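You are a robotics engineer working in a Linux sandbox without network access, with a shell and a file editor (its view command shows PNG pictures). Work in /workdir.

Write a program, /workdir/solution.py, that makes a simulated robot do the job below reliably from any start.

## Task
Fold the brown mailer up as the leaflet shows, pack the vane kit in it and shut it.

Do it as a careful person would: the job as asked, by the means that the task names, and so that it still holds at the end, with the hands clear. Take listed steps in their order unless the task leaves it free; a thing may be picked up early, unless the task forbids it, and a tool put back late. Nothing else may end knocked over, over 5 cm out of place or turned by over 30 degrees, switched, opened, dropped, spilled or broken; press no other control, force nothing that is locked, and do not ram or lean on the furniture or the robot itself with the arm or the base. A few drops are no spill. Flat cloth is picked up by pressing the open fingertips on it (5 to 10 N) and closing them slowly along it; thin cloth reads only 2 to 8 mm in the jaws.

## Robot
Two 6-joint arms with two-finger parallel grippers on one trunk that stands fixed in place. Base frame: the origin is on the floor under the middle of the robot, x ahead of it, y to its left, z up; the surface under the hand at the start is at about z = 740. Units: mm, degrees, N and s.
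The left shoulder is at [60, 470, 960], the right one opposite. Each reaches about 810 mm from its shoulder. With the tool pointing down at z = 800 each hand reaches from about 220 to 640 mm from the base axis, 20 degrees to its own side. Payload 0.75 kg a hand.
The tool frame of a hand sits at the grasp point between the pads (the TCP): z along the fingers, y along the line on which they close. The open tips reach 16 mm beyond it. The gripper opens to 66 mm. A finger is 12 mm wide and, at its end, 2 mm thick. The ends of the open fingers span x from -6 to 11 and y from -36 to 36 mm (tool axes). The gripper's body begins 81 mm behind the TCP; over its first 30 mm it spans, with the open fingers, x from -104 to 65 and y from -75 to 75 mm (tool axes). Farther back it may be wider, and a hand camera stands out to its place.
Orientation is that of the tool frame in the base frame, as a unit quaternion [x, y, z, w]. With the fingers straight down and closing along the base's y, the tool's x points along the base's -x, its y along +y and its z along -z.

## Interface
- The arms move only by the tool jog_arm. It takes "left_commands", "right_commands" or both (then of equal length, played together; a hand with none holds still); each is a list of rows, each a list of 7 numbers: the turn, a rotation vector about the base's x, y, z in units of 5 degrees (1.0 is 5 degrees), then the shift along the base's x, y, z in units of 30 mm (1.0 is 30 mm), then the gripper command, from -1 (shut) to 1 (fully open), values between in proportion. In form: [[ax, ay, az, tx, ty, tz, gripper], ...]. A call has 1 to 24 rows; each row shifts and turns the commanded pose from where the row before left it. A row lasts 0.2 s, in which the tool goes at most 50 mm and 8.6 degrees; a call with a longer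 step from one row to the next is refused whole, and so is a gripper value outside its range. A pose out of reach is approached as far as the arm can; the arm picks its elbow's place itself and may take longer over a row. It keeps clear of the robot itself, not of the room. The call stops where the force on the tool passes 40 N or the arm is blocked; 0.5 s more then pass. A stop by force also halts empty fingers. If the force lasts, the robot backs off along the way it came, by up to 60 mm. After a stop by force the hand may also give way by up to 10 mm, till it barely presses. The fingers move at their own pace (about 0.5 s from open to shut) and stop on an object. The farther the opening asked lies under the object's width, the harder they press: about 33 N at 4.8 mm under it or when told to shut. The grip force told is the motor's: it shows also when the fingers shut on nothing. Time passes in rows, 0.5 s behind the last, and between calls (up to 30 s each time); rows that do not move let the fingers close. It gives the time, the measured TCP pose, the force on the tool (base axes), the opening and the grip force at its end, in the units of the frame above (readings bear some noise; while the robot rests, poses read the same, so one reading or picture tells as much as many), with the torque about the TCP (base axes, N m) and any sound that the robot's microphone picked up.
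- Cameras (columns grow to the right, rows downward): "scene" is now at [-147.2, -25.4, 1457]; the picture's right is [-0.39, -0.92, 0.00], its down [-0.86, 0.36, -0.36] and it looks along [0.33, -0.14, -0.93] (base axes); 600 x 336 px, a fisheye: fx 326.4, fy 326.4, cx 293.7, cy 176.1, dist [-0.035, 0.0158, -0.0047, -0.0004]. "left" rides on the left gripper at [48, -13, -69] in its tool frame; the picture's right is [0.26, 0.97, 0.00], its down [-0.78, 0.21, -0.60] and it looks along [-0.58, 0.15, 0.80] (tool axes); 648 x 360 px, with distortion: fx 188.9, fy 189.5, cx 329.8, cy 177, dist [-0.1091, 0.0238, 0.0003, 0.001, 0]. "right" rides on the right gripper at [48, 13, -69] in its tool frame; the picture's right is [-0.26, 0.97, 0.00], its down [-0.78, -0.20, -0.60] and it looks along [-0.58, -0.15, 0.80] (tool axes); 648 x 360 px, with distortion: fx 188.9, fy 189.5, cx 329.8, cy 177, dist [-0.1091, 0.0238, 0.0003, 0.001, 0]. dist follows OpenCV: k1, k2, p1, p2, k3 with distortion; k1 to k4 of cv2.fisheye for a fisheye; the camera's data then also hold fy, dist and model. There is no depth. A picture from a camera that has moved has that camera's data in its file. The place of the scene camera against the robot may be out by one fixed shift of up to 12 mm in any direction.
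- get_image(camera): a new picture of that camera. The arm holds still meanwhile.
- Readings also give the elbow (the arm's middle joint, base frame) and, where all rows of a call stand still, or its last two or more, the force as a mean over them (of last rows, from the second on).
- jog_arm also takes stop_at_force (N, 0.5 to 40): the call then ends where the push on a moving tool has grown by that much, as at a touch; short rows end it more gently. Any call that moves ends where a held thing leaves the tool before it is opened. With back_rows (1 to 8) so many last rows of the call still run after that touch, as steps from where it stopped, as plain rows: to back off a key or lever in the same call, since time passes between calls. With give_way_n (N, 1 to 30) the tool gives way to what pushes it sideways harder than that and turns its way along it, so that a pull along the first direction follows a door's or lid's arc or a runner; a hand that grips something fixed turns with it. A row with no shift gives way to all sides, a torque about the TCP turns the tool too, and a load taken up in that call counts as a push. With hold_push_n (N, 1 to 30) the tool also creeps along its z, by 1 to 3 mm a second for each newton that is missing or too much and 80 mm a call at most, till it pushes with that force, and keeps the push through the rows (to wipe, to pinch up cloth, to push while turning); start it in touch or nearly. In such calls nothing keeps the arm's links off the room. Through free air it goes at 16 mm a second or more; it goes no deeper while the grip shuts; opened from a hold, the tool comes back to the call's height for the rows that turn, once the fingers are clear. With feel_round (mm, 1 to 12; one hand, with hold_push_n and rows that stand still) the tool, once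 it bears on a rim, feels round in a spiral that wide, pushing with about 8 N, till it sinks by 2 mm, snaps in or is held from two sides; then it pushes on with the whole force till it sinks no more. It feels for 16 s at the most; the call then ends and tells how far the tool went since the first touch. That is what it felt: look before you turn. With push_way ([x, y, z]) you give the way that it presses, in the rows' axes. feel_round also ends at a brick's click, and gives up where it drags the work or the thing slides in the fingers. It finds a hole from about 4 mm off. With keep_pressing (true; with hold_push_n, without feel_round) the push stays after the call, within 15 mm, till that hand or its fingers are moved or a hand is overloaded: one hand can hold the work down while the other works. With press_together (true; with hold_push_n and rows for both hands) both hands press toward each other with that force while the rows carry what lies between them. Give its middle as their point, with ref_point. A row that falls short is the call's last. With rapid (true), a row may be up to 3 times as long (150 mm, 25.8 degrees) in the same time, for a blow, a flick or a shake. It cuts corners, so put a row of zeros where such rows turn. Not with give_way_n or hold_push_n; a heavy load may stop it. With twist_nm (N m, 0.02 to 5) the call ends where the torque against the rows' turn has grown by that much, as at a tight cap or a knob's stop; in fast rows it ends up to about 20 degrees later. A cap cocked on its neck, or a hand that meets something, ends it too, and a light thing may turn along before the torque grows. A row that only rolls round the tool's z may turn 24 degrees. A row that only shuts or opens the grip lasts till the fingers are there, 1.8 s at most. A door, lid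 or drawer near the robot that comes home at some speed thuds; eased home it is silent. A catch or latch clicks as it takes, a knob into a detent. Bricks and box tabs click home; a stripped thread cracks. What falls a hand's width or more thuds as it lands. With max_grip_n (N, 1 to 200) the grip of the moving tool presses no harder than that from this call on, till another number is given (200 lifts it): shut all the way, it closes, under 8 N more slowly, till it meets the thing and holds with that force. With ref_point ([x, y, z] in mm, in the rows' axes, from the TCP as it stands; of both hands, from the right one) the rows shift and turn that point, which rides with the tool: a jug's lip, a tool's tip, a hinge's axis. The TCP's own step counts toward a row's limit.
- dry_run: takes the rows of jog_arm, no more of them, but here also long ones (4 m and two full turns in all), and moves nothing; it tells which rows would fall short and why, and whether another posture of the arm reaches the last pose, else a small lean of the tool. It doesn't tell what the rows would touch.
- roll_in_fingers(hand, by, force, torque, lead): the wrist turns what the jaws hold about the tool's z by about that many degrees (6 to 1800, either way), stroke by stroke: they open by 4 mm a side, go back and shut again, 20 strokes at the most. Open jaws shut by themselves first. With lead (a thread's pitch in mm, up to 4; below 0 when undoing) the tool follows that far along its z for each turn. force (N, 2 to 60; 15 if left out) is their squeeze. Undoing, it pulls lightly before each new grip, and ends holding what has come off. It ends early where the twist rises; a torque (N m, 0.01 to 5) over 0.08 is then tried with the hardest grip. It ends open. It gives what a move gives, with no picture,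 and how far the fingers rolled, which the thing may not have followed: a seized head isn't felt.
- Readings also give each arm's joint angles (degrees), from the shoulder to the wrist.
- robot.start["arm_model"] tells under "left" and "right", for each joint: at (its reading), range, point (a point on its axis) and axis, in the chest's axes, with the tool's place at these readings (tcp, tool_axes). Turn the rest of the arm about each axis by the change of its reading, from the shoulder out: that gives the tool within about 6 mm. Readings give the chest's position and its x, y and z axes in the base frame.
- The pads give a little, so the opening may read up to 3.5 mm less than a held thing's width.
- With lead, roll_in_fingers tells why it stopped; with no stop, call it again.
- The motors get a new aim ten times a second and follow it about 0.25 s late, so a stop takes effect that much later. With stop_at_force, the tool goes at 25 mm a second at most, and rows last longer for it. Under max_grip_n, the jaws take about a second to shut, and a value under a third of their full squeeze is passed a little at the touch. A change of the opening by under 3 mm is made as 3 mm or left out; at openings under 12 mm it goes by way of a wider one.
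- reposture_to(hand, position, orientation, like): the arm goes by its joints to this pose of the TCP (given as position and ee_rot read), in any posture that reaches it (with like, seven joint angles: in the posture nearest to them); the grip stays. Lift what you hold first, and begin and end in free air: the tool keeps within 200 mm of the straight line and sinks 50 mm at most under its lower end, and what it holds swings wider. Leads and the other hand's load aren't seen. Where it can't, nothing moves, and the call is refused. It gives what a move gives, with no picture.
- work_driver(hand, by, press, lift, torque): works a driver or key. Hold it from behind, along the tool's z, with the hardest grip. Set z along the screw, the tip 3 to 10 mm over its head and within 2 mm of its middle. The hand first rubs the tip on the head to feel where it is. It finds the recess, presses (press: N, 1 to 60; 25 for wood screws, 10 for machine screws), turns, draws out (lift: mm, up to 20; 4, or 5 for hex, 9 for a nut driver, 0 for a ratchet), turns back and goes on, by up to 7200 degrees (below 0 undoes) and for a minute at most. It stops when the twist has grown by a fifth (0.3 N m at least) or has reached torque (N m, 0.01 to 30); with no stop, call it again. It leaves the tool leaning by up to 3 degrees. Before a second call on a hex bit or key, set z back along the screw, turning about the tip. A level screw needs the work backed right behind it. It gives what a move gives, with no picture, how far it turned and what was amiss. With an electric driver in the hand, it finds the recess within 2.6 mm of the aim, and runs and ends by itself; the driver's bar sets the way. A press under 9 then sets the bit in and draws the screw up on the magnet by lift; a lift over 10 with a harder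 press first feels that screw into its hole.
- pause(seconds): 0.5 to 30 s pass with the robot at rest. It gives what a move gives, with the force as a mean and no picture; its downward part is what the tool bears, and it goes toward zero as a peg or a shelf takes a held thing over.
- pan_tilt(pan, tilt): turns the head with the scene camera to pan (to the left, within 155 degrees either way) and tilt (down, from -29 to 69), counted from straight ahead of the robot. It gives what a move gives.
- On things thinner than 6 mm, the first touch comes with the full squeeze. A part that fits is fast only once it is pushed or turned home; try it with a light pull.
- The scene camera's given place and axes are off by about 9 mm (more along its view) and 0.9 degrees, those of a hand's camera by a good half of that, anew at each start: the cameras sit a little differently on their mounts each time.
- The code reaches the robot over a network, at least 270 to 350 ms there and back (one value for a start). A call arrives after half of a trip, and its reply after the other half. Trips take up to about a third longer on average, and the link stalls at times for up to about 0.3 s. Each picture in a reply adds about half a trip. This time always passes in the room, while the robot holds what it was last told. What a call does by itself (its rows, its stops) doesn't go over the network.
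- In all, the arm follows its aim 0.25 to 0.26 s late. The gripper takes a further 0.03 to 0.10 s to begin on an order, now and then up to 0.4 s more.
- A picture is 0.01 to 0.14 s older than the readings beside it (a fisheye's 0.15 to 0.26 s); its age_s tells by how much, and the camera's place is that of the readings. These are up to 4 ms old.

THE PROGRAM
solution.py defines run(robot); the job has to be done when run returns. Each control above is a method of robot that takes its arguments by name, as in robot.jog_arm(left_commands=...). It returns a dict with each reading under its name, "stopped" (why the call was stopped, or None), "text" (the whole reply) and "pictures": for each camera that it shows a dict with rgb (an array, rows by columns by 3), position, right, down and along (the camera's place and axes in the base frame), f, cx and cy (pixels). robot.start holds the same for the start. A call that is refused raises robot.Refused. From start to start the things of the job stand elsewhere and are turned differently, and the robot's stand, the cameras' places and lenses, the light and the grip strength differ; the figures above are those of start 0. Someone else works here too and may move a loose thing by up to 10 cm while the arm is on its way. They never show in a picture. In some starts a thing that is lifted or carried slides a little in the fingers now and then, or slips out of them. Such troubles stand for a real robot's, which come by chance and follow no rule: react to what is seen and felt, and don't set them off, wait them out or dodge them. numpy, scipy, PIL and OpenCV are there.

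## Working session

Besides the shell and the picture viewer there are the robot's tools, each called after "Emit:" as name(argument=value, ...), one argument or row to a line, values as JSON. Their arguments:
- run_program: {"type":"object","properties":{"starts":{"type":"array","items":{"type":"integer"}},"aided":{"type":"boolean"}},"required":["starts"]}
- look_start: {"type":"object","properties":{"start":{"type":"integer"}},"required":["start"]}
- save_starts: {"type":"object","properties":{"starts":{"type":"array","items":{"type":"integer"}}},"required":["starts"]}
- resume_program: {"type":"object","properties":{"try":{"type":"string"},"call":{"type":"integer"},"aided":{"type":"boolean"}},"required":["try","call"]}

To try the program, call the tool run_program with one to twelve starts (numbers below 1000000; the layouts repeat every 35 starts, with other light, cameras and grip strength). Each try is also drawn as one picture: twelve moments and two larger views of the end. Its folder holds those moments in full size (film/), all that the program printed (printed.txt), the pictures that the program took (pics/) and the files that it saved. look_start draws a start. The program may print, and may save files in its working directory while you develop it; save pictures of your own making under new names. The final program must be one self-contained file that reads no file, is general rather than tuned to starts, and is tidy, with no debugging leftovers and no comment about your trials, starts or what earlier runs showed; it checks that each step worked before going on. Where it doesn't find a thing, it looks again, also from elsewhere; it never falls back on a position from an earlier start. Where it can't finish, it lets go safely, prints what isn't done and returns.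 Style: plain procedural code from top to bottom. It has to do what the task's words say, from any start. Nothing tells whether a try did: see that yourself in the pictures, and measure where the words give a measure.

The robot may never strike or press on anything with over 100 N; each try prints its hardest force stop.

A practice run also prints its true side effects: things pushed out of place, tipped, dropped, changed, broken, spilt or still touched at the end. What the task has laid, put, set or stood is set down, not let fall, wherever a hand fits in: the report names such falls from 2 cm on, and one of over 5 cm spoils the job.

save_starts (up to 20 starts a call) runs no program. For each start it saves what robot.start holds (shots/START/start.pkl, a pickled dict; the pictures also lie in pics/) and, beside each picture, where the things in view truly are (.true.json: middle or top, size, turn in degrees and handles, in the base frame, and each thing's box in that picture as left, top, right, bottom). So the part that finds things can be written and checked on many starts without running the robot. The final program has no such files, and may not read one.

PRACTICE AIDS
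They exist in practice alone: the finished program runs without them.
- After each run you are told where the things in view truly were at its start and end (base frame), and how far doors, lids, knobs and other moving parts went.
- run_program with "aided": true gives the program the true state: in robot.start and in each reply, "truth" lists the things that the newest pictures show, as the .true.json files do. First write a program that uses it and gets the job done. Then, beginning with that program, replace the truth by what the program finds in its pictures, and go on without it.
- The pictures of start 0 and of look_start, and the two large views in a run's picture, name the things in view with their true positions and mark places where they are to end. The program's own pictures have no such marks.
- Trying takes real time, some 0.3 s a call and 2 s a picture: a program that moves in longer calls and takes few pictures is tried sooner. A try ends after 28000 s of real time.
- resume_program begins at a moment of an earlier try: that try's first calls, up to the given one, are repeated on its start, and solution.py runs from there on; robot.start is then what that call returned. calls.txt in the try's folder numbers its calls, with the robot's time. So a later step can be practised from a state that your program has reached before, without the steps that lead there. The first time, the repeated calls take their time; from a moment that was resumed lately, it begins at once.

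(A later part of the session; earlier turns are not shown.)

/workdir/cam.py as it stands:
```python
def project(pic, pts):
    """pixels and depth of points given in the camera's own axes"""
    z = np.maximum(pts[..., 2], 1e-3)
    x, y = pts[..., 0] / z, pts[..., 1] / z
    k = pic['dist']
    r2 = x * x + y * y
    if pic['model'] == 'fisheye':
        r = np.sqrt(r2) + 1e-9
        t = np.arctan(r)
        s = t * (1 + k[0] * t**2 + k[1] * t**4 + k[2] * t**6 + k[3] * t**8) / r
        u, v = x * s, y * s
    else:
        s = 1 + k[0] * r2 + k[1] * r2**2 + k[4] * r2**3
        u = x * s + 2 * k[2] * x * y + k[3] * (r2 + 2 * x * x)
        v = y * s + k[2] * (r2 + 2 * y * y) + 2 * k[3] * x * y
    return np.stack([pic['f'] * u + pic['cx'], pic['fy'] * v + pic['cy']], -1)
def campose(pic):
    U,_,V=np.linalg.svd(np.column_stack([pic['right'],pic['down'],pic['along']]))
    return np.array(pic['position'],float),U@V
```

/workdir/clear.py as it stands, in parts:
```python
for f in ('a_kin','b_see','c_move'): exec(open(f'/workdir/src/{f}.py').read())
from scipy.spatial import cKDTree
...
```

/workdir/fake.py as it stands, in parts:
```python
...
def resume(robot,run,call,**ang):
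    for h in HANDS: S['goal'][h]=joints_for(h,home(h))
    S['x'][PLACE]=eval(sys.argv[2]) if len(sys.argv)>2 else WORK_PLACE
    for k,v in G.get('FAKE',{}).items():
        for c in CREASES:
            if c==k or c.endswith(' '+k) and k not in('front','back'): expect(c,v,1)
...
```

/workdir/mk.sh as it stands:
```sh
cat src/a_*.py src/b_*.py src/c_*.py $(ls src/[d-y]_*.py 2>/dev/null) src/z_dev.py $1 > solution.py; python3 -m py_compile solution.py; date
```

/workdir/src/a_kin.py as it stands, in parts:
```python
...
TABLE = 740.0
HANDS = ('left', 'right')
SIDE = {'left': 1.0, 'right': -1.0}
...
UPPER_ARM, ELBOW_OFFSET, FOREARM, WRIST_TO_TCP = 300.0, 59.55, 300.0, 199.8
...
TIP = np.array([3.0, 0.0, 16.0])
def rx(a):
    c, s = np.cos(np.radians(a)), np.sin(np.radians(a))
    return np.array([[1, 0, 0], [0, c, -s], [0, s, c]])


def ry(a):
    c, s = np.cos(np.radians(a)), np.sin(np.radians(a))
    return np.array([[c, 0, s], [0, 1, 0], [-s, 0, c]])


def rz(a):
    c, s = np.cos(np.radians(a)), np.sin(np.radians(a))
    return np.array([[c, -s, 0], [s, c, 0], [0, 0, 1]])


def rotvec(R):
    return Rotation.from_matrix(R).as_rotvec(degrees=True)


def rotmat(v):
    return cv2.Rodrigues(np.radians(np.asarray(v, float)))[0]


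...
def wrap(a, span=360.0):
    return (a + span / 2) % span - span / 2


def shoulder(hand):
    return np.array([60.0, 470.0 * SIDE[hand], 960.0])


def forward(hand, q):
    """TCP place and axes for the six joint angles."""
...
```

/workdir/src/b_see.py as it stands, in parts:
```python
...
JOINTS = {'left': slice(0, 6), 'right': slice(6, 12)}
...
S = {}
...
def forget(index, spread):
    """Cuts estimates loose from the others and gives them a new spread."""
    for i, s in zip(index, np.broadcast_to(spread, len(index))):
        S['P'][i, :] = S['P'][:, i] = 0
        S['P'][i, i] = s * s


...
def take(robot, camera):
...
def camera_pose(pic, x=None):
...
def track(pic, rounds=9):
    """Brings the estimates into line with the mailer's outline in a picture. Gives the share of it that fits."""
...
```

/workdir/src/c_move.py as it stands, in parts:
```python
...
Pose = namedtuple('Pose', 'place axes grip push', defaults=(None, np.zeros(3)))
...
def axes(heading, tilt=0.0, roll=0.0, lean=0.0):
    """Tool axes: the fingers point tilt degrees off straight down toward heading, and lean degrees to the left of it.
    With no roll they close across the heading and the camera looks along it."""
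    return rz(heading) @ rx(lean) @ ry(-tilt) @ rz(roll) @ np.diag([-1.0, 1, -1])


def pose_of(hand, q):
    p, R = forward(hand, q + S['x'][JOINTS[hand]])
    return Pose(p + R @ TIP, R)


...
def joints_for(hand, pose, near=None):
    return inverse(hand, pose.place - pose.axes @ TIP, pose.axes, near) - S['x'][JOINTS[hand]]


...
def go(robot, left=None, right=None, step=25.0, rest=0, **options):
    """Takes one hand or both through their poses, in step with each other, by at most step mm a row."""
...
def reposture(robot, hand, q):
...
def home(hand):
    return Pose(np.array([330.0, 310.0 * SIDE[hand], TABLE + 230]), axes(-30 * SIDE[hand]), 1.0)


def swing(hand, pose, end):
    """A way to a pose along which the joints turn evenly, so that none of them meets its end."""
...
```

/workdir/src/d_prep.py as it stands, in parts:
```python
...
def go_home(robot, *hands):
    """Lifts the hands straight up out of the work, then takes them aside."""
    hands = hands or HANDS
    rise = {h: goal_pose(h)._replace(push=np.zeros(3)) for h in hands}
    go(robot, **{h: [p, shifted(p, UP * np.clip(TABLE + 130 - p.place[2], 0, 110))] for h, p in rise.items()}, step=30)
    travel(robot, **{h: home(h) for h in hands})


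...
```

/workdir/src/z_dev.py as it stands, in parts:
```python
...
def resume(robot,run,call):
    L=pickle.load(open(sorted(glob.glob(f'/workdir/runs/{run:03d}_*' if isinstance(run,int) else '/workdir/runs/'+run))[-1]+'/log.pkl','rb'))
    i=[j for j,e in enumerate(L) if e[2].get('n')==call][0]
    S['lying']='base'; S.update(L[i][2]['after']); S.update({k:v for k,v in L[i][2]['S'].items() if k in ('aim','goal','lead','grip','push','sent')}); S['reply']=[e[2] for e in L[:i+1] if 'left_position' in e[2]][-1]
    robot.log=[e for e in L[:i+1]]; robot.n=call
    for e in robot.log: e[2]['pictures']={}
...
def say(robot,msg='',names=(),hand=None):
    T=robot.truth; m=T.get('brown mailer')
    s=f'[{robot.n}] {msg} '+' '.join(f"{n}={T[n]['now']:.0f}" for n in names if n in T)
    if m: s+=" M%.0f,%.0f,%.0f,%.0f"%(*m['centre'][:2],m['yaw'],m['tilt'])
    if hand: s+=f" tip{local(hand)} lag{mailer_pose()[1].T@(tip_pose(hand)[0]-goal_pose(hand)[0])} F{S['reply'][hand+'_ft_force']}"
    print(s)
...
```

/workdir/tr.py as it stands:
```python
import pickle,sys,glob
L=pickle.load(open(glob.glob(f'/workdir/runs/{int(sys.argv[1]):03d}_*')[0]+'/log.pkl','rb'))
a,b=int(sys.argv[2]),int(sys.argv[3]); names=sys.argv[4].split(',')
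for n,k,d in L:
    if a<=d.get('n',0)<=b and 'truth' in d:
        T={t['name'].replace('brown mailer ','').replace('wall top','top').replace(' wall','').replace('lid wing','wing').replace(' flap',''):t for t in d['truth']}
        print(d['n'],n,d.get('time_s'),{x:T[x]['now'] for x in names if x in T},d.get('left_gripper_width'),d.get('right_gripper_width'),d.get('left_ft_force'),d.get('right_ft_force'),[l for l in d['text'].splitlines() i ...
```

Emit:
resume_program(
  try="047_start9",
  call=105,
  aided=true,
)

```text
start 9: the program ran to its end; ended at 228 s after 17 calls; force stops 0; side effects: none; picture: runs/048_start9/film.png
truly, at the start (base frame, mm): brown mailer middle [349.0, 27.0, 741.0], turned -67.0 degrees; vane kit middle [481.0, -197.0, 753.0], turned -141.0 degrees; brown mailer inside top [352.0, 29.0, 743.0], turned -67.0 degrees; brown mailer right front ear middle [319.0, -102.0, 741.0], turned to -0.0 degrees (shut 90.0, open 0.0); brown mailer left outer wall middle [304.0, 133.0, 741.0], turned to -0.0 degrees (shut 90.0, open 0.0); brown mailer left wall top middle [292.0, 160.0, 741.0], turned to 0.0 degrees (shut 90.0, open 0.0); brown mailer left back ear middle [378.0, 156.0, 741.0], turned to 0.0 degrees (shut 90.0, open 0.0); brown mailer left inner wall middle [281.0, 187.0, 741.0], turned to 0.0 degrees (shut 90.0, open 0.0); brown mailer right wall top middle [405.0, -106.0, 741.0], turned to 0.0 degrees (shut 90.0, open 0.0); brown mailer right inner wall middle [416.0, -133.0, 741.0], turned to 0.0 degrees (shut 90.0, open 0.0); brown mailer right outer wall middle [393.0, -79.0, 741.0], turned to -0.0 degrees (shut 90.0, open 0.0); brown mailer left front ear middle [235.0, 96.0, 741.0], turned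 to -0.0 degrees (shut 90.0, open 0.0); brown mailer back wall middle [422.0, 58.0, 741.0], turned to -0.0 degrees (shut 90.0, open 0.0); brown mailer front wall middle [276.0, -4.0, 741.0], turned to 0.0 degrees (shut 90.0, open 0.0); brown mailer left lid wing middle [456.0, 177.0, 741.0], turned to 0.0 degrees (shut 90.0, open 0.0); brown mailer right back ear middle [462.0, -42.0, 741.0], turned to 0.0 degrees (shut 90.0, open 0.0)
truly, at the end (base frame, mm): brown mailer middle [367.0, -27.0, 742.0], turned -146.0 degrees; vane kit middle [476.0, -335.0, 753.0], turned -155.0 degrees; brown mailer left front ear middle [412.0, 97.0, 745.0], turned to 0.0 degrees (shut 90.0, open 0.0); brown mailer front wall middle [323.0, 37.0, 746.0], turned to 8.5 degrees (shut 90.0, open 0.0); brown mailer right front ear middle [234.0, -24.0, 745.0], turned to 0.1 degrees (shut 90.0, open 0.0); brown mailer left outer wall middle [462.0, 37.0, 742.0], turned to 0.0 degrees (shut 90.0, open 0.0); brown mailer left wall top middle [487.0, 54.0, 742.0], turned to -0.2 degrees (shut 90.0, open 0.0); brown mailer right outer wall middle [272.0, -92.0, 742.0], turned to 0.2 degrees (shut 90.0, open 0.0); brown mailer right wall top middle [247.0, -109.0, 742.0], turned to -0.1 degrees (shut 90.0, open 0.0); brown mailer left inner wall middle [511.0, 71.0, 742.0], turned to 0.2 degrees (shut 90.0, open 0.0); brown mailer right inner wall middle [223.0, -126.0, 742.0], turned to 0.1 degrees (shut 90.0, open 0.0); brown mailer right back ear middle [322.0, -152.0, 742.0], turned to 0.4 degrees (shut 90.0, open 0.0); brown mailer back wall middle [412.0, -93.0, 742.0], turned to 0.1 degrees (shut 90.0, open 0.0); brown mailer left back ear middle [500.0, -31.0, 742.0], turned to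 0.2 degrees (shut 90.0, open 0.0); brown mailer right lid wing middle [376.0, -212.0, 742.0], turned to 0.2 degrees (shut 90.0, open 0.0); brown mailer lid middle [455.0, -157.0, 742.0], turned to -0.0 degrees (shut 90.0, open 0.0)
truly, parts that move: brown mailer right front ear turns from 90 (shut) to 0 (open) degrees: -0 at the start, -0 to 0.1 on the way, 0.1 at the end; brown mailer left outer wall turns from 90 (shut) to 0 (open) degrees: -0 at the start, -0.1 to 0.3 on the way, 0 at the end; brown mailer left wall top turns from 90 (shut) to 0 (open) degrees: 0 at the start, -0.2 to 0 on the way, -0.2 at the end; brown mailer left back ear turns from 90 (shut) to 0 (open) degrees: 0 at the start, 0 to 0.2 on the way, 0.2 at the end; brown mailer left inner wall turns from 90 (shut) to 0 (open) degrees: 0 at the start, 0 to 0.3 on the way, 0.2 at the end; brown mailer right wall top turns from 90 (shut) to 0 (open) degrees: 0 at the start, -0.1 to 0 on the way, -0.1 at the end; brown mailer right inner wall turns from 90 (shut) to 0 (open) degrees: 0 at the start, 0 to 0.1 on the way, 0.1 at the end; brown mailer right outer wall turns from 90 (shut) to 0 (open) degrees: -0 at the start, -0 to 0.5 on the way, 0.2 at the end
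[111] level -2.2 [740.8 743.6]  M352,-3,-143,0 tip[ 54.7 -77.    2.2] lag[-0.3  0.5  0.8] F[-0.5, -6.4, 27.8]
[112] shut 60.9 8.7  M350,0,-143,0 tip[ 54.7 -79.    2. ] lag[-0.3 -1.5  0.5] F[-0.8, -1.7, 25.4]
[113] shut 60.9 8.1  M350,0,-143,0 tip[ 54.9 -79.    2.4] lag[-0.1 -1.5  0.6] F[2.1, 9.3, 16.9]
[114] up 59.5 10.2 front=22 back=0 M350,0,-143,0 tip[ 55.7 -76.3  12.7] lag[ 0.7 -0.1  1.3] F[2.1, 6.5, 15.3]
[117] round front=10 back=0 M351,-8,-147,0 tip[-58.7 -89.8  15. ] lag[ 1.3 -1.  -0.5] F[1.8, 0.2, 1.8]
[118] shut 10.5 front=12 back=0 M351,-9,-147,0 tip[-59.1 -90.7  14.2] lag[0.9 0.5 3.1] F[0.0, 2.1, 9.3]
[121] off front=11 back=-0 M353,-11,-146,0 tip[ 55.5 -56.4  83.4] lag[ 0.5  2.2 -6.1] F[0.0, -0.1, -3.9]
TROUBLE stopped in row 8 (left hand): the held thing left the tool; the commanded pose is now the measured one
```

```bash
cd /workdir && python3 tr.py 48 106 125 "front,back"
```

```text
106 jog_arm 184.5 {'front': 0.2, 'back': -0.0} 66.1 66.1 [3.6, -1.1, -0.4] [-0.8, -4.1, 1.3] []
107 get_image None {'front': 0.2, 'back': -0.0} None None None None []
108 jog_arm 186.7 {'front': 0.2, 'back': -0.0} 66.1 66.1 [2.4, -1.3, 0.4] [-1.7, -7.2, 0.8] []
109 jog_arm 188.4 {'front': 0.2, 'back': -0.0} 66.1 65.1 [2.5, -0.6, -1.5] [-3.0, -10.0, 13.8] []
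110 jog_arm 190.2 {'front': 0.2, 'back': -0.0} 66.1 66.1 [3.1, -1.1, 0.3] [-1.5, -2.7, 17.2] []
111 jog_arm 192.1 {'front': 0.2, 'back': -0.0} 66.1 65.5 [1.8, -1.8, -0.5] [-0.5, -6.4, 27.8] []
112 jog_arm 204.2 {'front': 0.2, 'back': 0.0} 66.1 60.9 [1.4, -0.7, -1.0] [-0.8, -1.7, 25.4] []
113 jog_arm 206.3 {'front': 0.9, 'back': 0.0} 66.1 60.9 [1.0, -0.4, 0.2] [2.1, 9.3, 16.9] []
114 jog_arm 208.7 {'front': 21.9, 'back': 0.0} 66.1 59.5 [0.8, -0.7, -0.6] [2.1, 6.5, 15.3] []
115 reposture_to 212.7 {'front': 22.1, 'back': -0.0} 66.1 59.5 [-0.1, -1.2, 0.8] [0.2, 6.8, 13.7] []
116 jog_arm 215.7 {'front': 22.1, 'back': -0.0} 59.8 59.5 [-3.8, 2.6, 1.9] [0.8, 6.6, 13.3] []
117 jog_arm 218.4 {'front': 9.6, 'back': 0.0} 30.1 52.1 [1.8, 0.2, 1.8] [0.7, 1.6, 11.7] []
118 jog_arm 220.1 {'front': 11.7, 'back': 0.0} 10.5 52.1 [0.0, 2.1, 9.3] [0.7, 1.7, 13.2] []
119 jog_arm 222.2 {'front': 11.5, 'back': -0.0} 10.1 65.8 [-0.3, 0.2, 9.0] [-1.1, -0.3, 1.5] []
120 jog_arm 223.7 {'front': 11.1, 'back': -0.0} 9.8 66.1 [-0.3, 1.0, 7.8] [1.6, 4.3, -1.7] []
121 jog_arm 225.3 {'front': 10.7, 'back': -0.0} 9.4 66.1 [-1.5, 1.1, 7.7] [0.0, -0.1, -3.9] []
122 jog_arm 228.2 {'front': 8.5, 'back': 0.1} 0.0 66.1 [0.7, -0.2, -0.5] [0.0, 1.3, -0.3] []
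```

View /workdir/runs/048_start9/film.png

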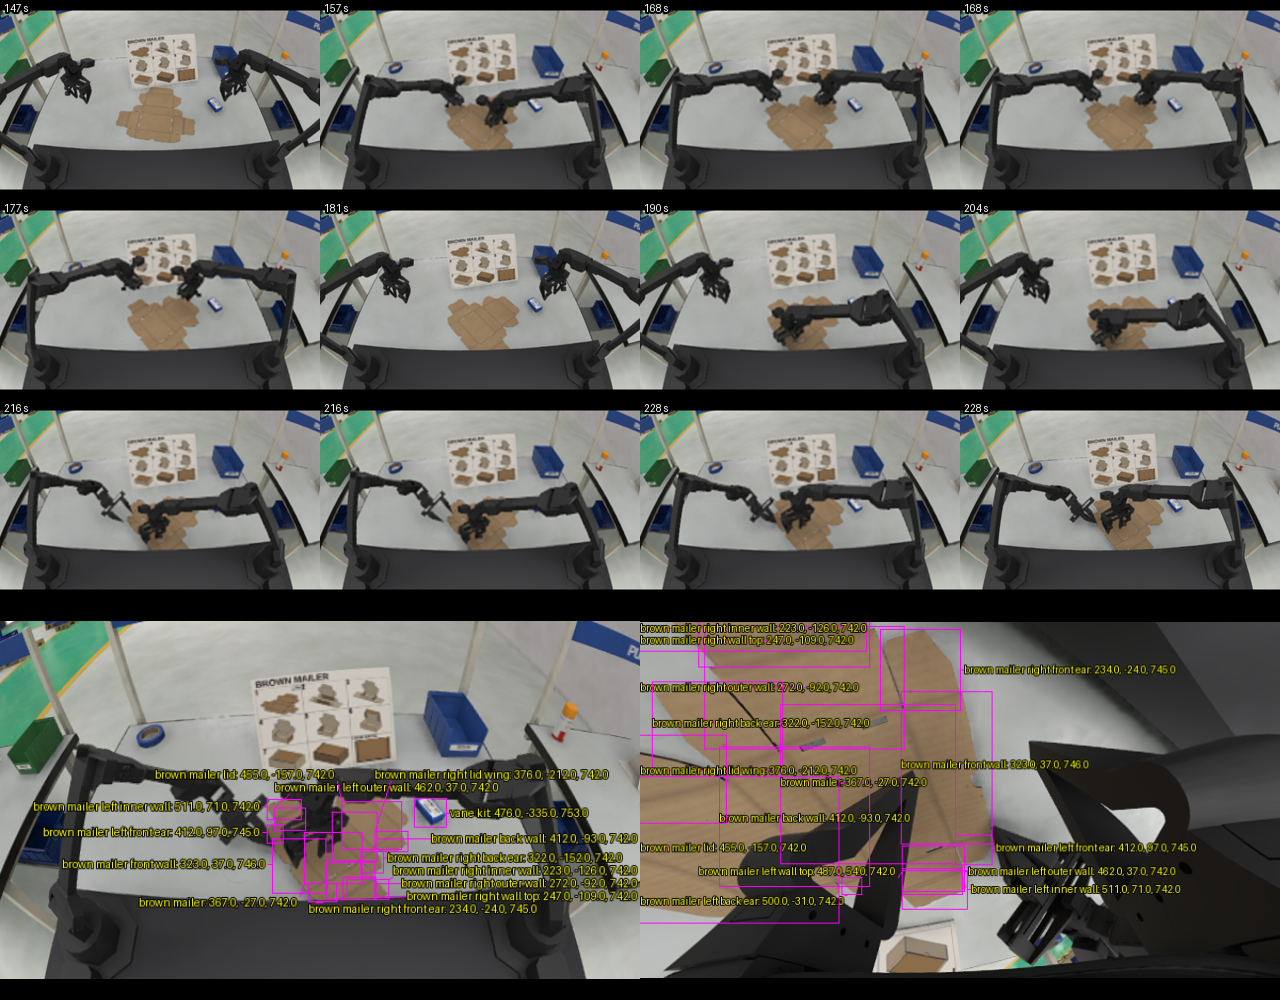

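```bash
cd /workdir && cat > e16.py <<'E'
def main(robot):
    resume(robot,"047_start9",105)
    rng=np.random.default_rng(3)
    for flip in (1,-1):
        for n in range(12):
            ways={}
            for hand in HANDS:
                s=SIDE[hand]
                while True:
                    pose=Pose(np.array([rng.uniform(290,460),s*rng.uniform(110,190),TABLE+rng.uniform(80,150)]),
                              rx(rng.uniform(-1,1)*0)@ry(rng.uniform(-35,35))@axes(-s*rng.uniform(60,110),rng.uniform(10,50),rng.uniform(-40,40)),1.0)
                    q=joints_for(hand,pose)
                    if flip<0: q=np.r_[q[:3],wrap(q[3:]*[1,-1,1]+[180,0,180])]
                    if abs(q[3])<150 and abs(q[5])<150 and 15<abs(q[4])<100 and q[1]<60 and q[2]>25 and pose.place[0]-130*pose.axes[0,2]>280: break
                if q[4]*S['goal'][hand][4]<0:
                    go_home(robot,hand); reposture(robot,hand,np.r_[joints_for(hand,home(hand))[:3],q[3:]])
                ways[hand]=swing(hand,pose,q)
            go(robot,**ways,step=40)
            for hand in HANDS: take(robot,hand)
    say(robot,'end')
E
sh mk.sh e16.py; cat lg.py | head -30
```

```text
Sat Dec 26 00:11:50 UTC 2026
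import pickle,glob,cv2,numpy as np
from kin import *
np.set_printoptions(precision=2,suppress=True,linewidth=170)
def load(d=None):
    if d is None: d=sorted(glob.glob('runs/*/log.pkl'))[-1][:-8]
    elif isinstance(d,int): d=glob.glob(f'runs/{d:03d}_*')[0]
    L=pickle.load(open(d+'/log.pkl','rb'))
    for n,k,r in L:
        for c,p in r['pictures'].items(): p['rgb']=cv2.imdecode(p['rgb'],1)[:,:,::-1].copy()
    return L
def pics(L,cam=None,tag=None):
    return [(i,c,r['pictures'][c],r) for i,(n,k,r) in enumerate(L) for c in r['pictures'] if i and (cam is None or c==cam) and (tag is None or r.get('tag')==tag)]
def sheet(ims,cols=3,out='v/m.png',labels=None,scale=1):
    h=max(i.shape[0] for i in ims); w=max(i.shape[1] for i in ims); rows=(len(ims)+cols-1)//cols
    M=np.zeros((rows*h,cols*w,3),np.uint8)
    for k,i in enumerate(ims):
        i=np.ascontiguousarray(i).copy()
        if labels: cv2.putText(i,str(labels[k]),(3,14),0,0.5,(255,0,0),1,cv2.LINE_AA)
        M[(k//cols)*h:(k//cols)*h+i.shape[0],(k%cols)*w:(k%cols)*w+i.shape[1]]=i
    if scale!=1: M=cv2.resize(M,None,fx=scale,fy=scale,interpolation=cv2.INTER_CUBIC if scale>1 else cv2.INTER_AREA)
    cv2.imwrite(out,M[:,:,::-1])
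def meas(r,h): return np.array(r[h+'_position'],float),Ro.from_quat(r[h+'_ee_rot']).as_matrix()
exec(open('cam.py').read())
def rect(pic,cp,cR,z=2.7,res=0.5,x0=-215,x1=215,y0=-120,y1=265):
    X,Y=np.meshgrid(np.arange(x0,x1,res),np.arange(y1,y0,-res))
    P=np.stack([X,Y,np.full_like(X,z)],-1)
    uv=project(pic,(P-cp)@cR).astype(np.float32)
    return cv2.remap(pic['rgb'],uv[...,0],uv[...,1],cv2.INTER_CUBIC)
```

Emit:
resume_program(
  try="047_start9",
  call=105,
  aided=true,
)

```text
start 9: the program ran to its end; ended at 317 s after 79 calls; force stops 0; side effects: none; picture: runs/049_start9/film.png
truly, at the start (base frame, mm): brown mailer middle [349.0, 27.0, 741.0], turned -67.0 degrees; vane kit middle [481.0, -197.0, 753.0], turned -141.0 degrees; brown mailer inside top [352.0, 29.0, 743.0], turned -67.0 degrees; brown mailer right front ear middle [319.0, -102.0, 741.0], turned to -0.0 degrees (shut 90.0, open 0.0); brown mailer left outer wall middle [304.0, 133.0, 741.0], turned to -0.0 degrees (shut 90.0, open 0.0); brown mailer left wall top middle [292.0, 160.0, 741.0], turned to 0.0 degrees (shut 90.0, open 0.0); brown mailer left back ear middle [378.0, 156.0, 741.0], turned to 0.0 degrees (shut 90.0, open 0.0); brown mailer left inner wall middle [281.0, 187.0, 741.0], turned to 0.0 degrees (shut 90.0, open 0.0); brown mailer right wall top middle [405.0, -106.0, 741.0], turned to 0.0 degrees (shut 90.0, open 0.0); brown mailer right inner wall middle [416.0, -133.0, 741.0], turned to 0.0 degrees (shut 90.0, open 0.0); brown mailer right outer wall middle [393.0, -79.0, 741.0], turned to -0.0 degrees (shut 90.0, open 0.0); brown mailer left front ear middle [235.0, 96.0, 741.0], turned to -0.0 degrees (shut 90.0, open 0.0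); brown mailer back wall middle [422.0, 58.0, 741.0], turned to -0.0 degrees (shut 90.0, open 0.0); brown mailer front wall middle [276.0, -4.0, 741.0], turned to 0.0 degrees (shut 90.0, open 0.0); brown mailer left lid wing middle [456.0, 177.0, 741.0], turned to 0.0 degrees (shut 90.0, open 0.0); brown mailer right back ear middle [462.0, -42.0, 741.0], turned to 0.0 degrees (shut 90.0, open 0.0)
truly, at the end (base frame, mm): brown mailer middle [352.0, -3.0, 742.0], turned -143.0 degrees; vane kit middle [476.0, -335.0, 753.0], turned -155.0 degrees; brown mailer inside top [354.0, -6.0, 743.0], turned -143.0 degrees; brown mailer left front ear middle [392.0, 123.0, 742.0], turned to 0.0 degrees (shut 90.0, open 0.0); brown mailer right back ear middle [312.0, -130.0, 742.0], turned to 0.2 degrees (shut 90.0, open 0.0); brown mailer right lid wing middle [369.0, -187.0, 742.0], turned to 0.2 degrees (shut 90.0, open 0.0); brown mailer front wall middle [305.0, 60.0, 742.0], turned to 0.2 degrees (shut 90.0, open 0.0); brown mailer right outer wall middle [260.0, -72.0, 742.0], turned to 0.1 degrees (shut 90.0, open 0.0); brown mailer right wall top middle [236.0, -90.0, 742.0], turned to -0.1 degrees (shut 90.0, open 0.0); brown mailer right inner wall middle [212.0, -107.0, 742.0], turned to 0.1 degrees (shut 90.0, open 0.0); brown mailer left outer wall middle [444.0, 66.0, 742.0], turned to -0.0 degrees (shut 90.0, open 0.0); brown mailer left wall top middle [468.0, 83.0, 742.0], turned to -0.2 degrees (shut 90.0, open 0.0); brown mailer back wall middle [399.0, -67.0, 742.0], turned to -0.0 degrees (shut 90.0, open 0.0); brown mailer left inner wall middle [492.0, 101.0, 742.0], turned to 0.2 degrees (shut 90.0, open 0.0); brown mailer lid middle [445.0,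 -129.0, 742.0], turned to 0.0 degrees (shut 90.0, open 0.0); brown mailer tuck flap middle [490.0, -188.0, 742.0], turned to 0.2 degrees (shut 90.0, open 0.0)
truly, parts that move: brown mailer right front ear turns from 90 (shut) to 0 (open) degrees: -0 at the start, -0 to 0.1 on the way, 0.1 at the end; brown mailer left outer wall turns from 90 (shut) to 0 (open) degrees: -0 at the start, -0 to -0 on the way, -0 at the end; brown mailer left wall top turns from 90 (shut) to 0 (open) degrees: 0 at the start, -0.2 to 0 on the way, -0.2 at the end; brown mailer left back ear turns from 90 (shut) to 0 (open) degrees: 0 at the start, 0 to 0.1 on the way, 0.1 at the end; brown mailer left inner wall turns from 90 (shut) to 0 (open) degrees: 0 at the start, 0 to 0.2 on the way, 0.2 at the end; brown mailer right wall top turns from 90 (shut) to 0 (open) degrees: 0 at the start, -0.1 to 0 on the way, -0.1 at the end; brown mailer right inner wall turns from 90 (shut) to 0 (open) degrees: 0 at the start, 0 to 0.1 on the way, 0.1 at the end; brown mailer right outer wall turns from 90 (shut) to 0 (open) degrees: -0 at the start, -0 to 0.1 on the way, 0.1 at the end
[184] end  M352,-3,-143,0
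```

```bash
cd /workdir && cat > off.py <<'E'
import pickle,glob,copy
for f in ('a_kin','b_see','c_move'): exec(open(f'/workdir/src/{f}.py').read())
np.set_printoptions(precision=1,suppress=True,linewidth=170)
def load(run):
    L=pickle.load(open(sorted(glob.glob(f'/workdir/runs/{run:03d}_*' if isinstance(run,int) else '/workdir/runs/'+run))[-1]+'/log.pkl','rb'))
    return L
def truth_of(r): return {t['name'].replace('brown mailer ','').replace('wall top','top').replace(' wall','').replace('lid wing','wing').replace(' flap',''):t for t in r.get('truth',[])}
def shots(L,cam=None):
    last=None
    for n,k,r in L:
        if 'left_position' in r: last=r
        for c,p in r['pictures'].items():
            if n!='get_image' or (cam and c not in cam): continue
            S.clear(); S.update(copy.deepcopy(r['S'])); S['reply']=last
            q=dict(p,rgb=cv2.imdecode(p['rgb'],1)[:,:,::-1].copy())
            class R:
                def get_image(camera): return {'pictures':{c:q}}
            yield r,take(R,c)
E
cat > pe.py <<'E'
from off import *
L=load(49); out=[]
for r,pic in shots(L,HANDS):
    h=pic['name']; x0=S['x'].copy(); p0,R0=camera_pose(pic,np.r_[x0[:37],np.zeros(6)])
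    t0=pose_of(h,pic['joints'])
    forget(range(18,21),0.01); forget(range(JOINTS[h].start,JOINTS[h].stop),[1.5,1.5,1.5,4,4,4])
    sh=track(pic,12)
    p1,R1=camera_pose(pic); 
    d=p1+R1@R0.T@(t0.place-p0)-t0.place
    print(h[0],f'{sh:.2f}',pic['joints'].round(),'tip',d,'rot',rotvec(R1@R0.T),S['lead'][h].round())
    out.append((h,sh,pic['joints'],p1,R1,S['lead'][h],S['mount'][h],x0))
pickle.dump(out,open('v/pe.pkl','wb')); print(x0[:21])
E
python3 pe.py | sort -s -k1,1
```

```text
[  -0.    -0.6    1.1   -0.2   -1.9   -3.9   -1.4   -0.3   -0.1    3.5    1.7    0.7   -2.6   14.6   -0.3    0.3    0.7    1.3  352.4   -2.7 -143.8]
l 0.95 [-32.  25. 106. -57.  39.  70.] tip [-1.2  0.1  0.5] rot [-0.1 -0.3  0.3] [-1.  1. -1. -1. -1.  1.]
l 0.95 [-26.  27. 103. -58.  47. 106.] tip [-0.   1.1 -0.1] rot [-0.4 -0.2  0.1] [ 1.  1. -1. -1.  1.  1.]
l 0.96 [-25.  46.  64. -44.  88.  32.] tip [-0.4  1.2 -0.4] rot [ 0.3  0.  -0.1] [-1.  1. -1.  1.  1. -1.]
l 0.95 [-31.  28.  95. -46.  55.  89.] tip [-1.   0.9  0. ] rot [-0.2 -0.3 -0.1] [-1. -1.  1. -1. -1.  1.]
l 0.96 [-34.  22. 105. -43.  54.  83.] tip [-0.9  0.7 -1. ] rot [-0.2 -0.4  0.2] [-1. -1.  1.  1. -1. -1.]
l 0.96 [-42.  12. 120. -30.  31.  59.] tip [-0.7  0.6 -1.6] rot [-0.2 -0.3  0.2] [-1. -1.  1.  1. -1. -1.]
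l 0.94 [-36.  25. 108. -44.  19.  46.] tip [-1.4  0.   0.2] rot [-0.  -0.1  0.2] [ 1.  1. -1. -1. -1. -1.]
l 0.93 [-39.  30.  95. -28.  76.  97.] tip [ 0.2  0.5 -3.1] rot [-0.1  0.  -0.1] [-1.  1. -1.  1.  1.  1.]
l 0.96 [-38.  10. 121. -31.  30.  28.] tip [-1.   0.5 -0.2] rot [-0.2 -0.2  0.3] [-1. -1.  1. -1. -1. -1.]
l 0.96 [-25.  26.  99. -45.  51.  71.] tip [-0.6  1.3  0.8] rot [-0.1 -0.1  0.1] [ 1.  1. -1. -1.  1.  1.]
l 0.93 [-32.  36.  88. -29.  79. 119.] tip [ 1.1  0.7 -2. ] rot [-0.1 -0.  -0. ] [-1.  1. -1.  1.  1.  1.]
l 0.95 [-40.  24.  93. -18.  49.  32.] tip [-1.9 -0.5  0.1] rot [ 0.2 -0.3  0.3] [-1. -1.  1.  1. -1. -1.]
l 0.96 [ -28.   34.   86.  137.  -57. -117.] tip [ 2.5  0.  -0.9] rot [-0.1 -0.6  0.8] [-1.  1. -1.  1.  1. -1.]
l 0.95 [-27.  21. 117.  84. -29. -57.] tip [0.9 2.  0.5] rot [ 0.1 -0.5  0.8] [-1. -1.  1. -1.  1.  1.]
l 0.96 [ -42.   12.  114.  147.  -47. -142.] tip [ 1.7 -0.2 -1.2] rot [-0.3 -0.9  0.4] [-1. -1.  1.  1.  1. -1.]
l 0.96 [-43.   9. 125. 116. -27. -38.] tip [ 2.7  1.4 -1.5] rot [-0.3 -0.6  0.1] [-1. -1.  1. -1.  1.  1.]
l 0.94 [-31.  31. 100. 125. -53. -69.] tip [ 2.1  1.  -2. ] rot [-0.3 -0.6  0.5] [ 1.  1. -1.  1. -1. -1.]
l 0.96 [-25.  27. 105. 120. -59. -25.] tip [ 3.9  1.4 -1.6] rot [-0.2 -0.2  0.4] [ 1. -1.  1. -1.  1.  1.]
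l 0.94 [-26.  40.  81. 128. -76. -77.] tip [ 1.5  0.3 -1.6] rot [-0.  -0.7  0.6] [-1. -1.  0.  1.  1. -1.]
l 0.96 [ -32.   37.   79.  144.  -74. -115.] tip [ 1.4 -0.2 -1.2] rot [-0.1 -0.8  0.4] [-1. -1.  1.  1.  1. -1.]
l 0.95 [ -31.   28.  100.  123.  -33. -115.] tip [1.4 0.5 0.3] rot [ 0.1 -0.5  0.7] [-1. -1.  1. -1.  1. -1.]
l 0.96 [ -25.   24.  123.  111.  -56. -108.] tip [ 3.2  2.5 -2.8] rot [ 0.1 -0.6  0.4] [ 1. -1.  1. -1.  1.  1.]
l 0.96 [-33.  16. 124. 111. -24. -35.] tip [ 2.4  1.5 -0.4] rot [-0.3 -0.7  0.5] [-1. -1.  1. -1.  1.  1.]
l 0.96 [-26.  17. 131.  92. -37. -29.] tip [ 2.1  2.5 -2.2] rot [-0.3 -0.6  0.6] [ 1. -1.  1. -1. -1.  1.]
r 0.94 [  27.   19.  120.   60.   33. -107.] tip [ 1.3 -0.4 -2.7] rot [0.5 0.2 0.5] [ 1.  1.  1.  1. -1. -1.]
r 0.94 [  36.   14.  122.   69.   23. -140.] tip [ 3.6 -1.1 -2.1] rot [0.5 0.4 0.6] [ 1. -1.  1.  1. -1. -1.]
r 0.94 [ 38.  31.  92.  32.  75. -73.] tip [ 3.5 -2.2 -1.5] rot [0.6 0.3 0.2] [ 1.  1. -1. -1.  1.  1.]
r 0.95 [ 35.  20. 114.  58.  35. -95.] tip [ 1.7 -0.9 -1.4] rot [0.4 0.2 0.3] [ 1. -1.  1.  1. -1. -1.]
r 0.94 [ 26.  31.  85.  29.  66. -45.] tip [ 1.9 -1.9 -2.6] rot [0.3 0.2 0.2] [-1.  1. -1. -1.  1.  1.]
r 0.94 [ 41.  26. 100.  21.  37. -49.] tip [ 1.7 -0.5 -0.9] rot [0.2 0.1 0.2] [ 1. -1.  1. -1. -1. -1.]
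r 0.95 [ 36.  19. 108.  38.  58. -78.] tip [ 2.3 -2.4 -0.5] rot [0.6 0.3 0.4] [-1. -1.  1.  1.  1. -1.]
r 0.95 [  36.   11.  132.   85.   18. -108.] tip [ 1.  -0.2 -1.6] rot [ 0.6 -0.1  0.4] [ 1. -1.  1.  1. -1.  1.]
r 0.95 [  25.   31.  101.   41.   61. -105.] tip [ 1.8 -1.4 -2.7] rot [0.6 0.1 0.6] [ 1.  1. -1. -1.  1.  1.]
r 0.94 [ 26.  40.  85.  42.  69. -74.] tip [ 1.9 -1.1 -2.2] rot [0.4 0.2 0.3] [ 1.  1. -1.  1.  1.  1.]
r 0.94 [ 33.  29.  95.  29.  45. -68.] tip [ 1.8 -1.1 -2.1] rot [0.3 0.2 0.2] [ 1. -1.  1. -1. -1.  1.]
r 0.92 [ 36.  33.  92.  28.  74. -90.] tip [ 2.8 -1.9 -2. ] rot [0.6 0.3 0.4] [ 1.  1. -1. -0.  1. -1.]
r 0.94 [  26.   26.  101. -131.  -65.   78.] tip [ 3.9 -1.9 -2.4] rot [ 0.2 -0.1 -0.1] [-1.  1. -1. -1. -1.  1.]
r 0.94 [ 47.   8. 143. -10. -33. -30.] tip [ 0.9 -0.7 -2.2] rot [ 0.1  0.1 -0. ] [ 1. -1.  1.  1. -1. -1.]
r 0.95 [  36.   31.   89. -148.  -78.  125.] tip [ 4.1 -1.4 -1.8] rot [ 0.6 -0.3  0.2] [ 1.  1. -1. -1. -1.  1.]
r 0.95 [  37.   19.  105. -144.  -54.   70.] tip [ 5.8 -1.9 -1.7] rot [0.5 0.1 0.3] [-0.  1. -1.  1. -1. -1.]
r 0.96 [  37.    7.  135. -107.  -27.   53.] tip [ 3.1 -1.7 -2.3] rot [ 0.3 -0.3  0.1] [-1. -1.  1.  1.  1. -1.]
r 0.94 [  39.   11.  118. -132.  -52.   97.] tip [ 4.3 -1.7 -0.7] rot [ 0.3 -0.1  0.2] [ 1.  1. -1. -1. -1.  1.]
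r 0.93 [ 34.  15. 133. -31. -23.  25.] tip [ 0.5  0.  -2.2] rot [-0.1 -0.1  0.1] [-1.  1. -1.  1. -1. -1.]
r 0.91 [ 39.  20. 136. -19. -33. -64.] tip [ 1.9  0.1 -2.3] rot [-0.1  0.3  0.3] [-0.  1.  1.  1. -1. -1.]
r 0.95 [ 41.  12. 135. -89. -25.  70.] tip [ 2.1 -0.9 -1.9] rot [ 0.3 -0.3  0.1] [-1.  1. -1. -1. -1.  1.]
r 0.95 [  26.   20.  112. -128.  -54.   57.] tip [ 5.  -2.3 -3.1] rot [ 0.5 -0.   0.5] [-1.  1. -1. -1. -1. -1.]
r 0.90 [  24.   28.  102. -128.  -75.   97.] tip [ 3.5 -2.1 -3. ] rot [ 0.4 -0.1  0.1] [-1.  1. -1. -1. -1.  1.]
r 0.94 [  32.   12.  124. -118.  -52.   66.] tip [ 3.5 -2.2 -1.2] rot [ 0.2 -0.1  0.2] [ 1. -1.  1.  1.  1. -1.]
```

```bash
cd /workdir && cat > pe2.py <<'E'
from off import *
np.set_printoptions(precision=2)
D=pickle.load(open('v/pe.pkl','rb'))
def height(h,q):
    # potential energy of the arm (N m), rough masses
    R=rz(q[0])@ry(q[1]); e=R@[ELBOW_OFFSET,0,UPPER_ARM]; R=R@ry(q[2]-90); w=e+R@[FOREARM,0,0]
    p,Rt=forward(h,q); p=p-shoulder(h)
    return 9.81e-3*(0.8*e[2]/2+0.9*(e[2]+w[2])/2+1.0*(p-Rt[:,2]*115-Rt[:,0]*5)[2])
def grav(h,q): return -np.array([(height(h,q+0.01*e)-height(h,q))/np.radians(0.01) for e in np.eye(6)])
for h in HANDS:
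  E=[d for d in D if d[0]==h]
  for name,use in (('offs',[0]),('+mount',[0,1]),('+sag',[0,2]),('+lash',[0,3]),('+base',[0,4]),('mount sag',[0,1,2]),('mount lash',[0,1,3]),('all',[0,1,2,3,4])):
    def full(v):
        a=np.zeros((5,6)); a[use]=v.reshape(-1,6); return a
    def res(v,show=False):
        a=full(v); out=[]
        for _,sh,q,p1,R1,lead,mount,x0 in E:
            p,R=forward(h,q+a[0]+a[2]*grav(h,q)+a[3]*lead)
            p=shoulder(h)+a[4,:3]+rotmat(a[4,3:])@(p-shoulder(h)); R=rotmat(a[4,3:])@R
            tip=p+R@TIP
            pc,Rc=p+R@(mount[0]+a[1,:3]),R@rotmat(a[1,3:])@mount[1]
            out.append(np.r_[p1+R1@Rc.T@(tip-pc)-tip,3*rotvec(R1@Rc.T)])
        out=np.array(out)
        if show: return out
        return np.r_[out.ravel(),(a[1:]*[[0.3]*3+[1]*3,[1]*6,[1]*6,[0.2]*3+[1]*3]).ravel()]
    f=least_squares(res,np.zeros(6*len(use)))
    o=res(f.x,True); print(h,name,'rms',o[:,:3].std(0),o[:,3:].std(0)/3); 
    if name in('all','offs','mount sag','+mount'): print(full(f.x)[use])
E
python3 pe2.py
```

```text
left offs rms [0.81 0.71 1.09] [0.19 0.16 0.17]
[[ 0.13 -0.55  1.01 -0.28 -1.59 -3.76]]
left +mount rms [0.57 0.64 1.12] [0.17 0.12 0.15]
[[ 0.   -0.38  0.81 -0.2  -1.58 -3.97]
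 [ 1.43 -0.94 -0.42 -0.44 -0.28  0.05]]
left +sag rms [0.75 0.54 0.98] [0.21 0.23 0.19]
left +lash rms [0.86 0.62 1.05] [0.17 0.16 0.17]
left +base rms [0.74 0.5  0.59] [0.19 0.16 0.17]
left mount sag rms [0.6  0.58 1.02] [0.16 0.15 0.16]
[[ 0.03 -0.49  1.08 -0.31 -1.6  -3.97]
 [ 1.25 -0.82  0.07 -0.38 -0.32  0.04]
 [ 0.    0.   -0.05  0.43  0.44  0.04]]
left mount lash rms [0.55 0.55 1.08] [0.15 0.12 0.14]
left all rms [0.43 0.29 0.63] [0.14 0.11 0.14]
[[-0.38  0.05  0.81 -0.58 -1.59 -4.35]
 [ 0.7  -0.43 -1.96 -0.23 -0.13  0.02]
 [ 0.    0.01 -0.08  0.04 -0.05  0.01]
 [ 0.03  0.03  0.02  0.03  0.03  0.07]
 [-0.38  3.11 -4.08 -0.05 -0.82 -0.  ]]
right offs rms [1.01 0.97 0.63] [0.15 0.14 0.15]
[[-1.74  0.1  -0.36  3.55  1.86  0.12]]
right +mount rms [0.52 0.67 0.57] [0.14 0.11 0.19]
[[-1.49  0.46 -0.83  3.44  1.87  0.41]
 [ 2.56  0.18 -1.85 -0.21 -0.4   0.02]]
right +sag rms [1.09 0.92 0.6 ] [0.15 0.18 0.15]
right +lash rms [0.99 0.98 0.57] [0.15 0.13 0.17]
right +base rms [0.8  0.5  0.44] [0.12 0.14 0.15]
right mount sag rms [0.46 0.7  0.55] [0.14 0.14 0.14]
[[-1.49  0.59 -0.66  3.64  1.89  0.34]
 [ 2.39  0.22 -2.21 -0.14 -0.4   0.02]
 [ 0.   -0.01 -0.06  0.46 -0.32 -0.31]]
right mount lash rms [0.52 0.68 0.52] [0.14 0.11 0.17]
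right all rms [0.42 0.41 0.46] [0.12 0.12 0.13]
[[-1.56 -0.11 -0.06  3.27  1.87  0.37]
 [ 1.96  0.52 -1.4   0.07 -0.17 -0.01]
 [-0.    0.02 -0.06  0.27 -0.01 -0.08]
 [ 0.02  0.03  0.03  0.02  0.04  0.01]
 [ 2.52  0.9  -1.49  0.55  0.21 -0.  ]]
```

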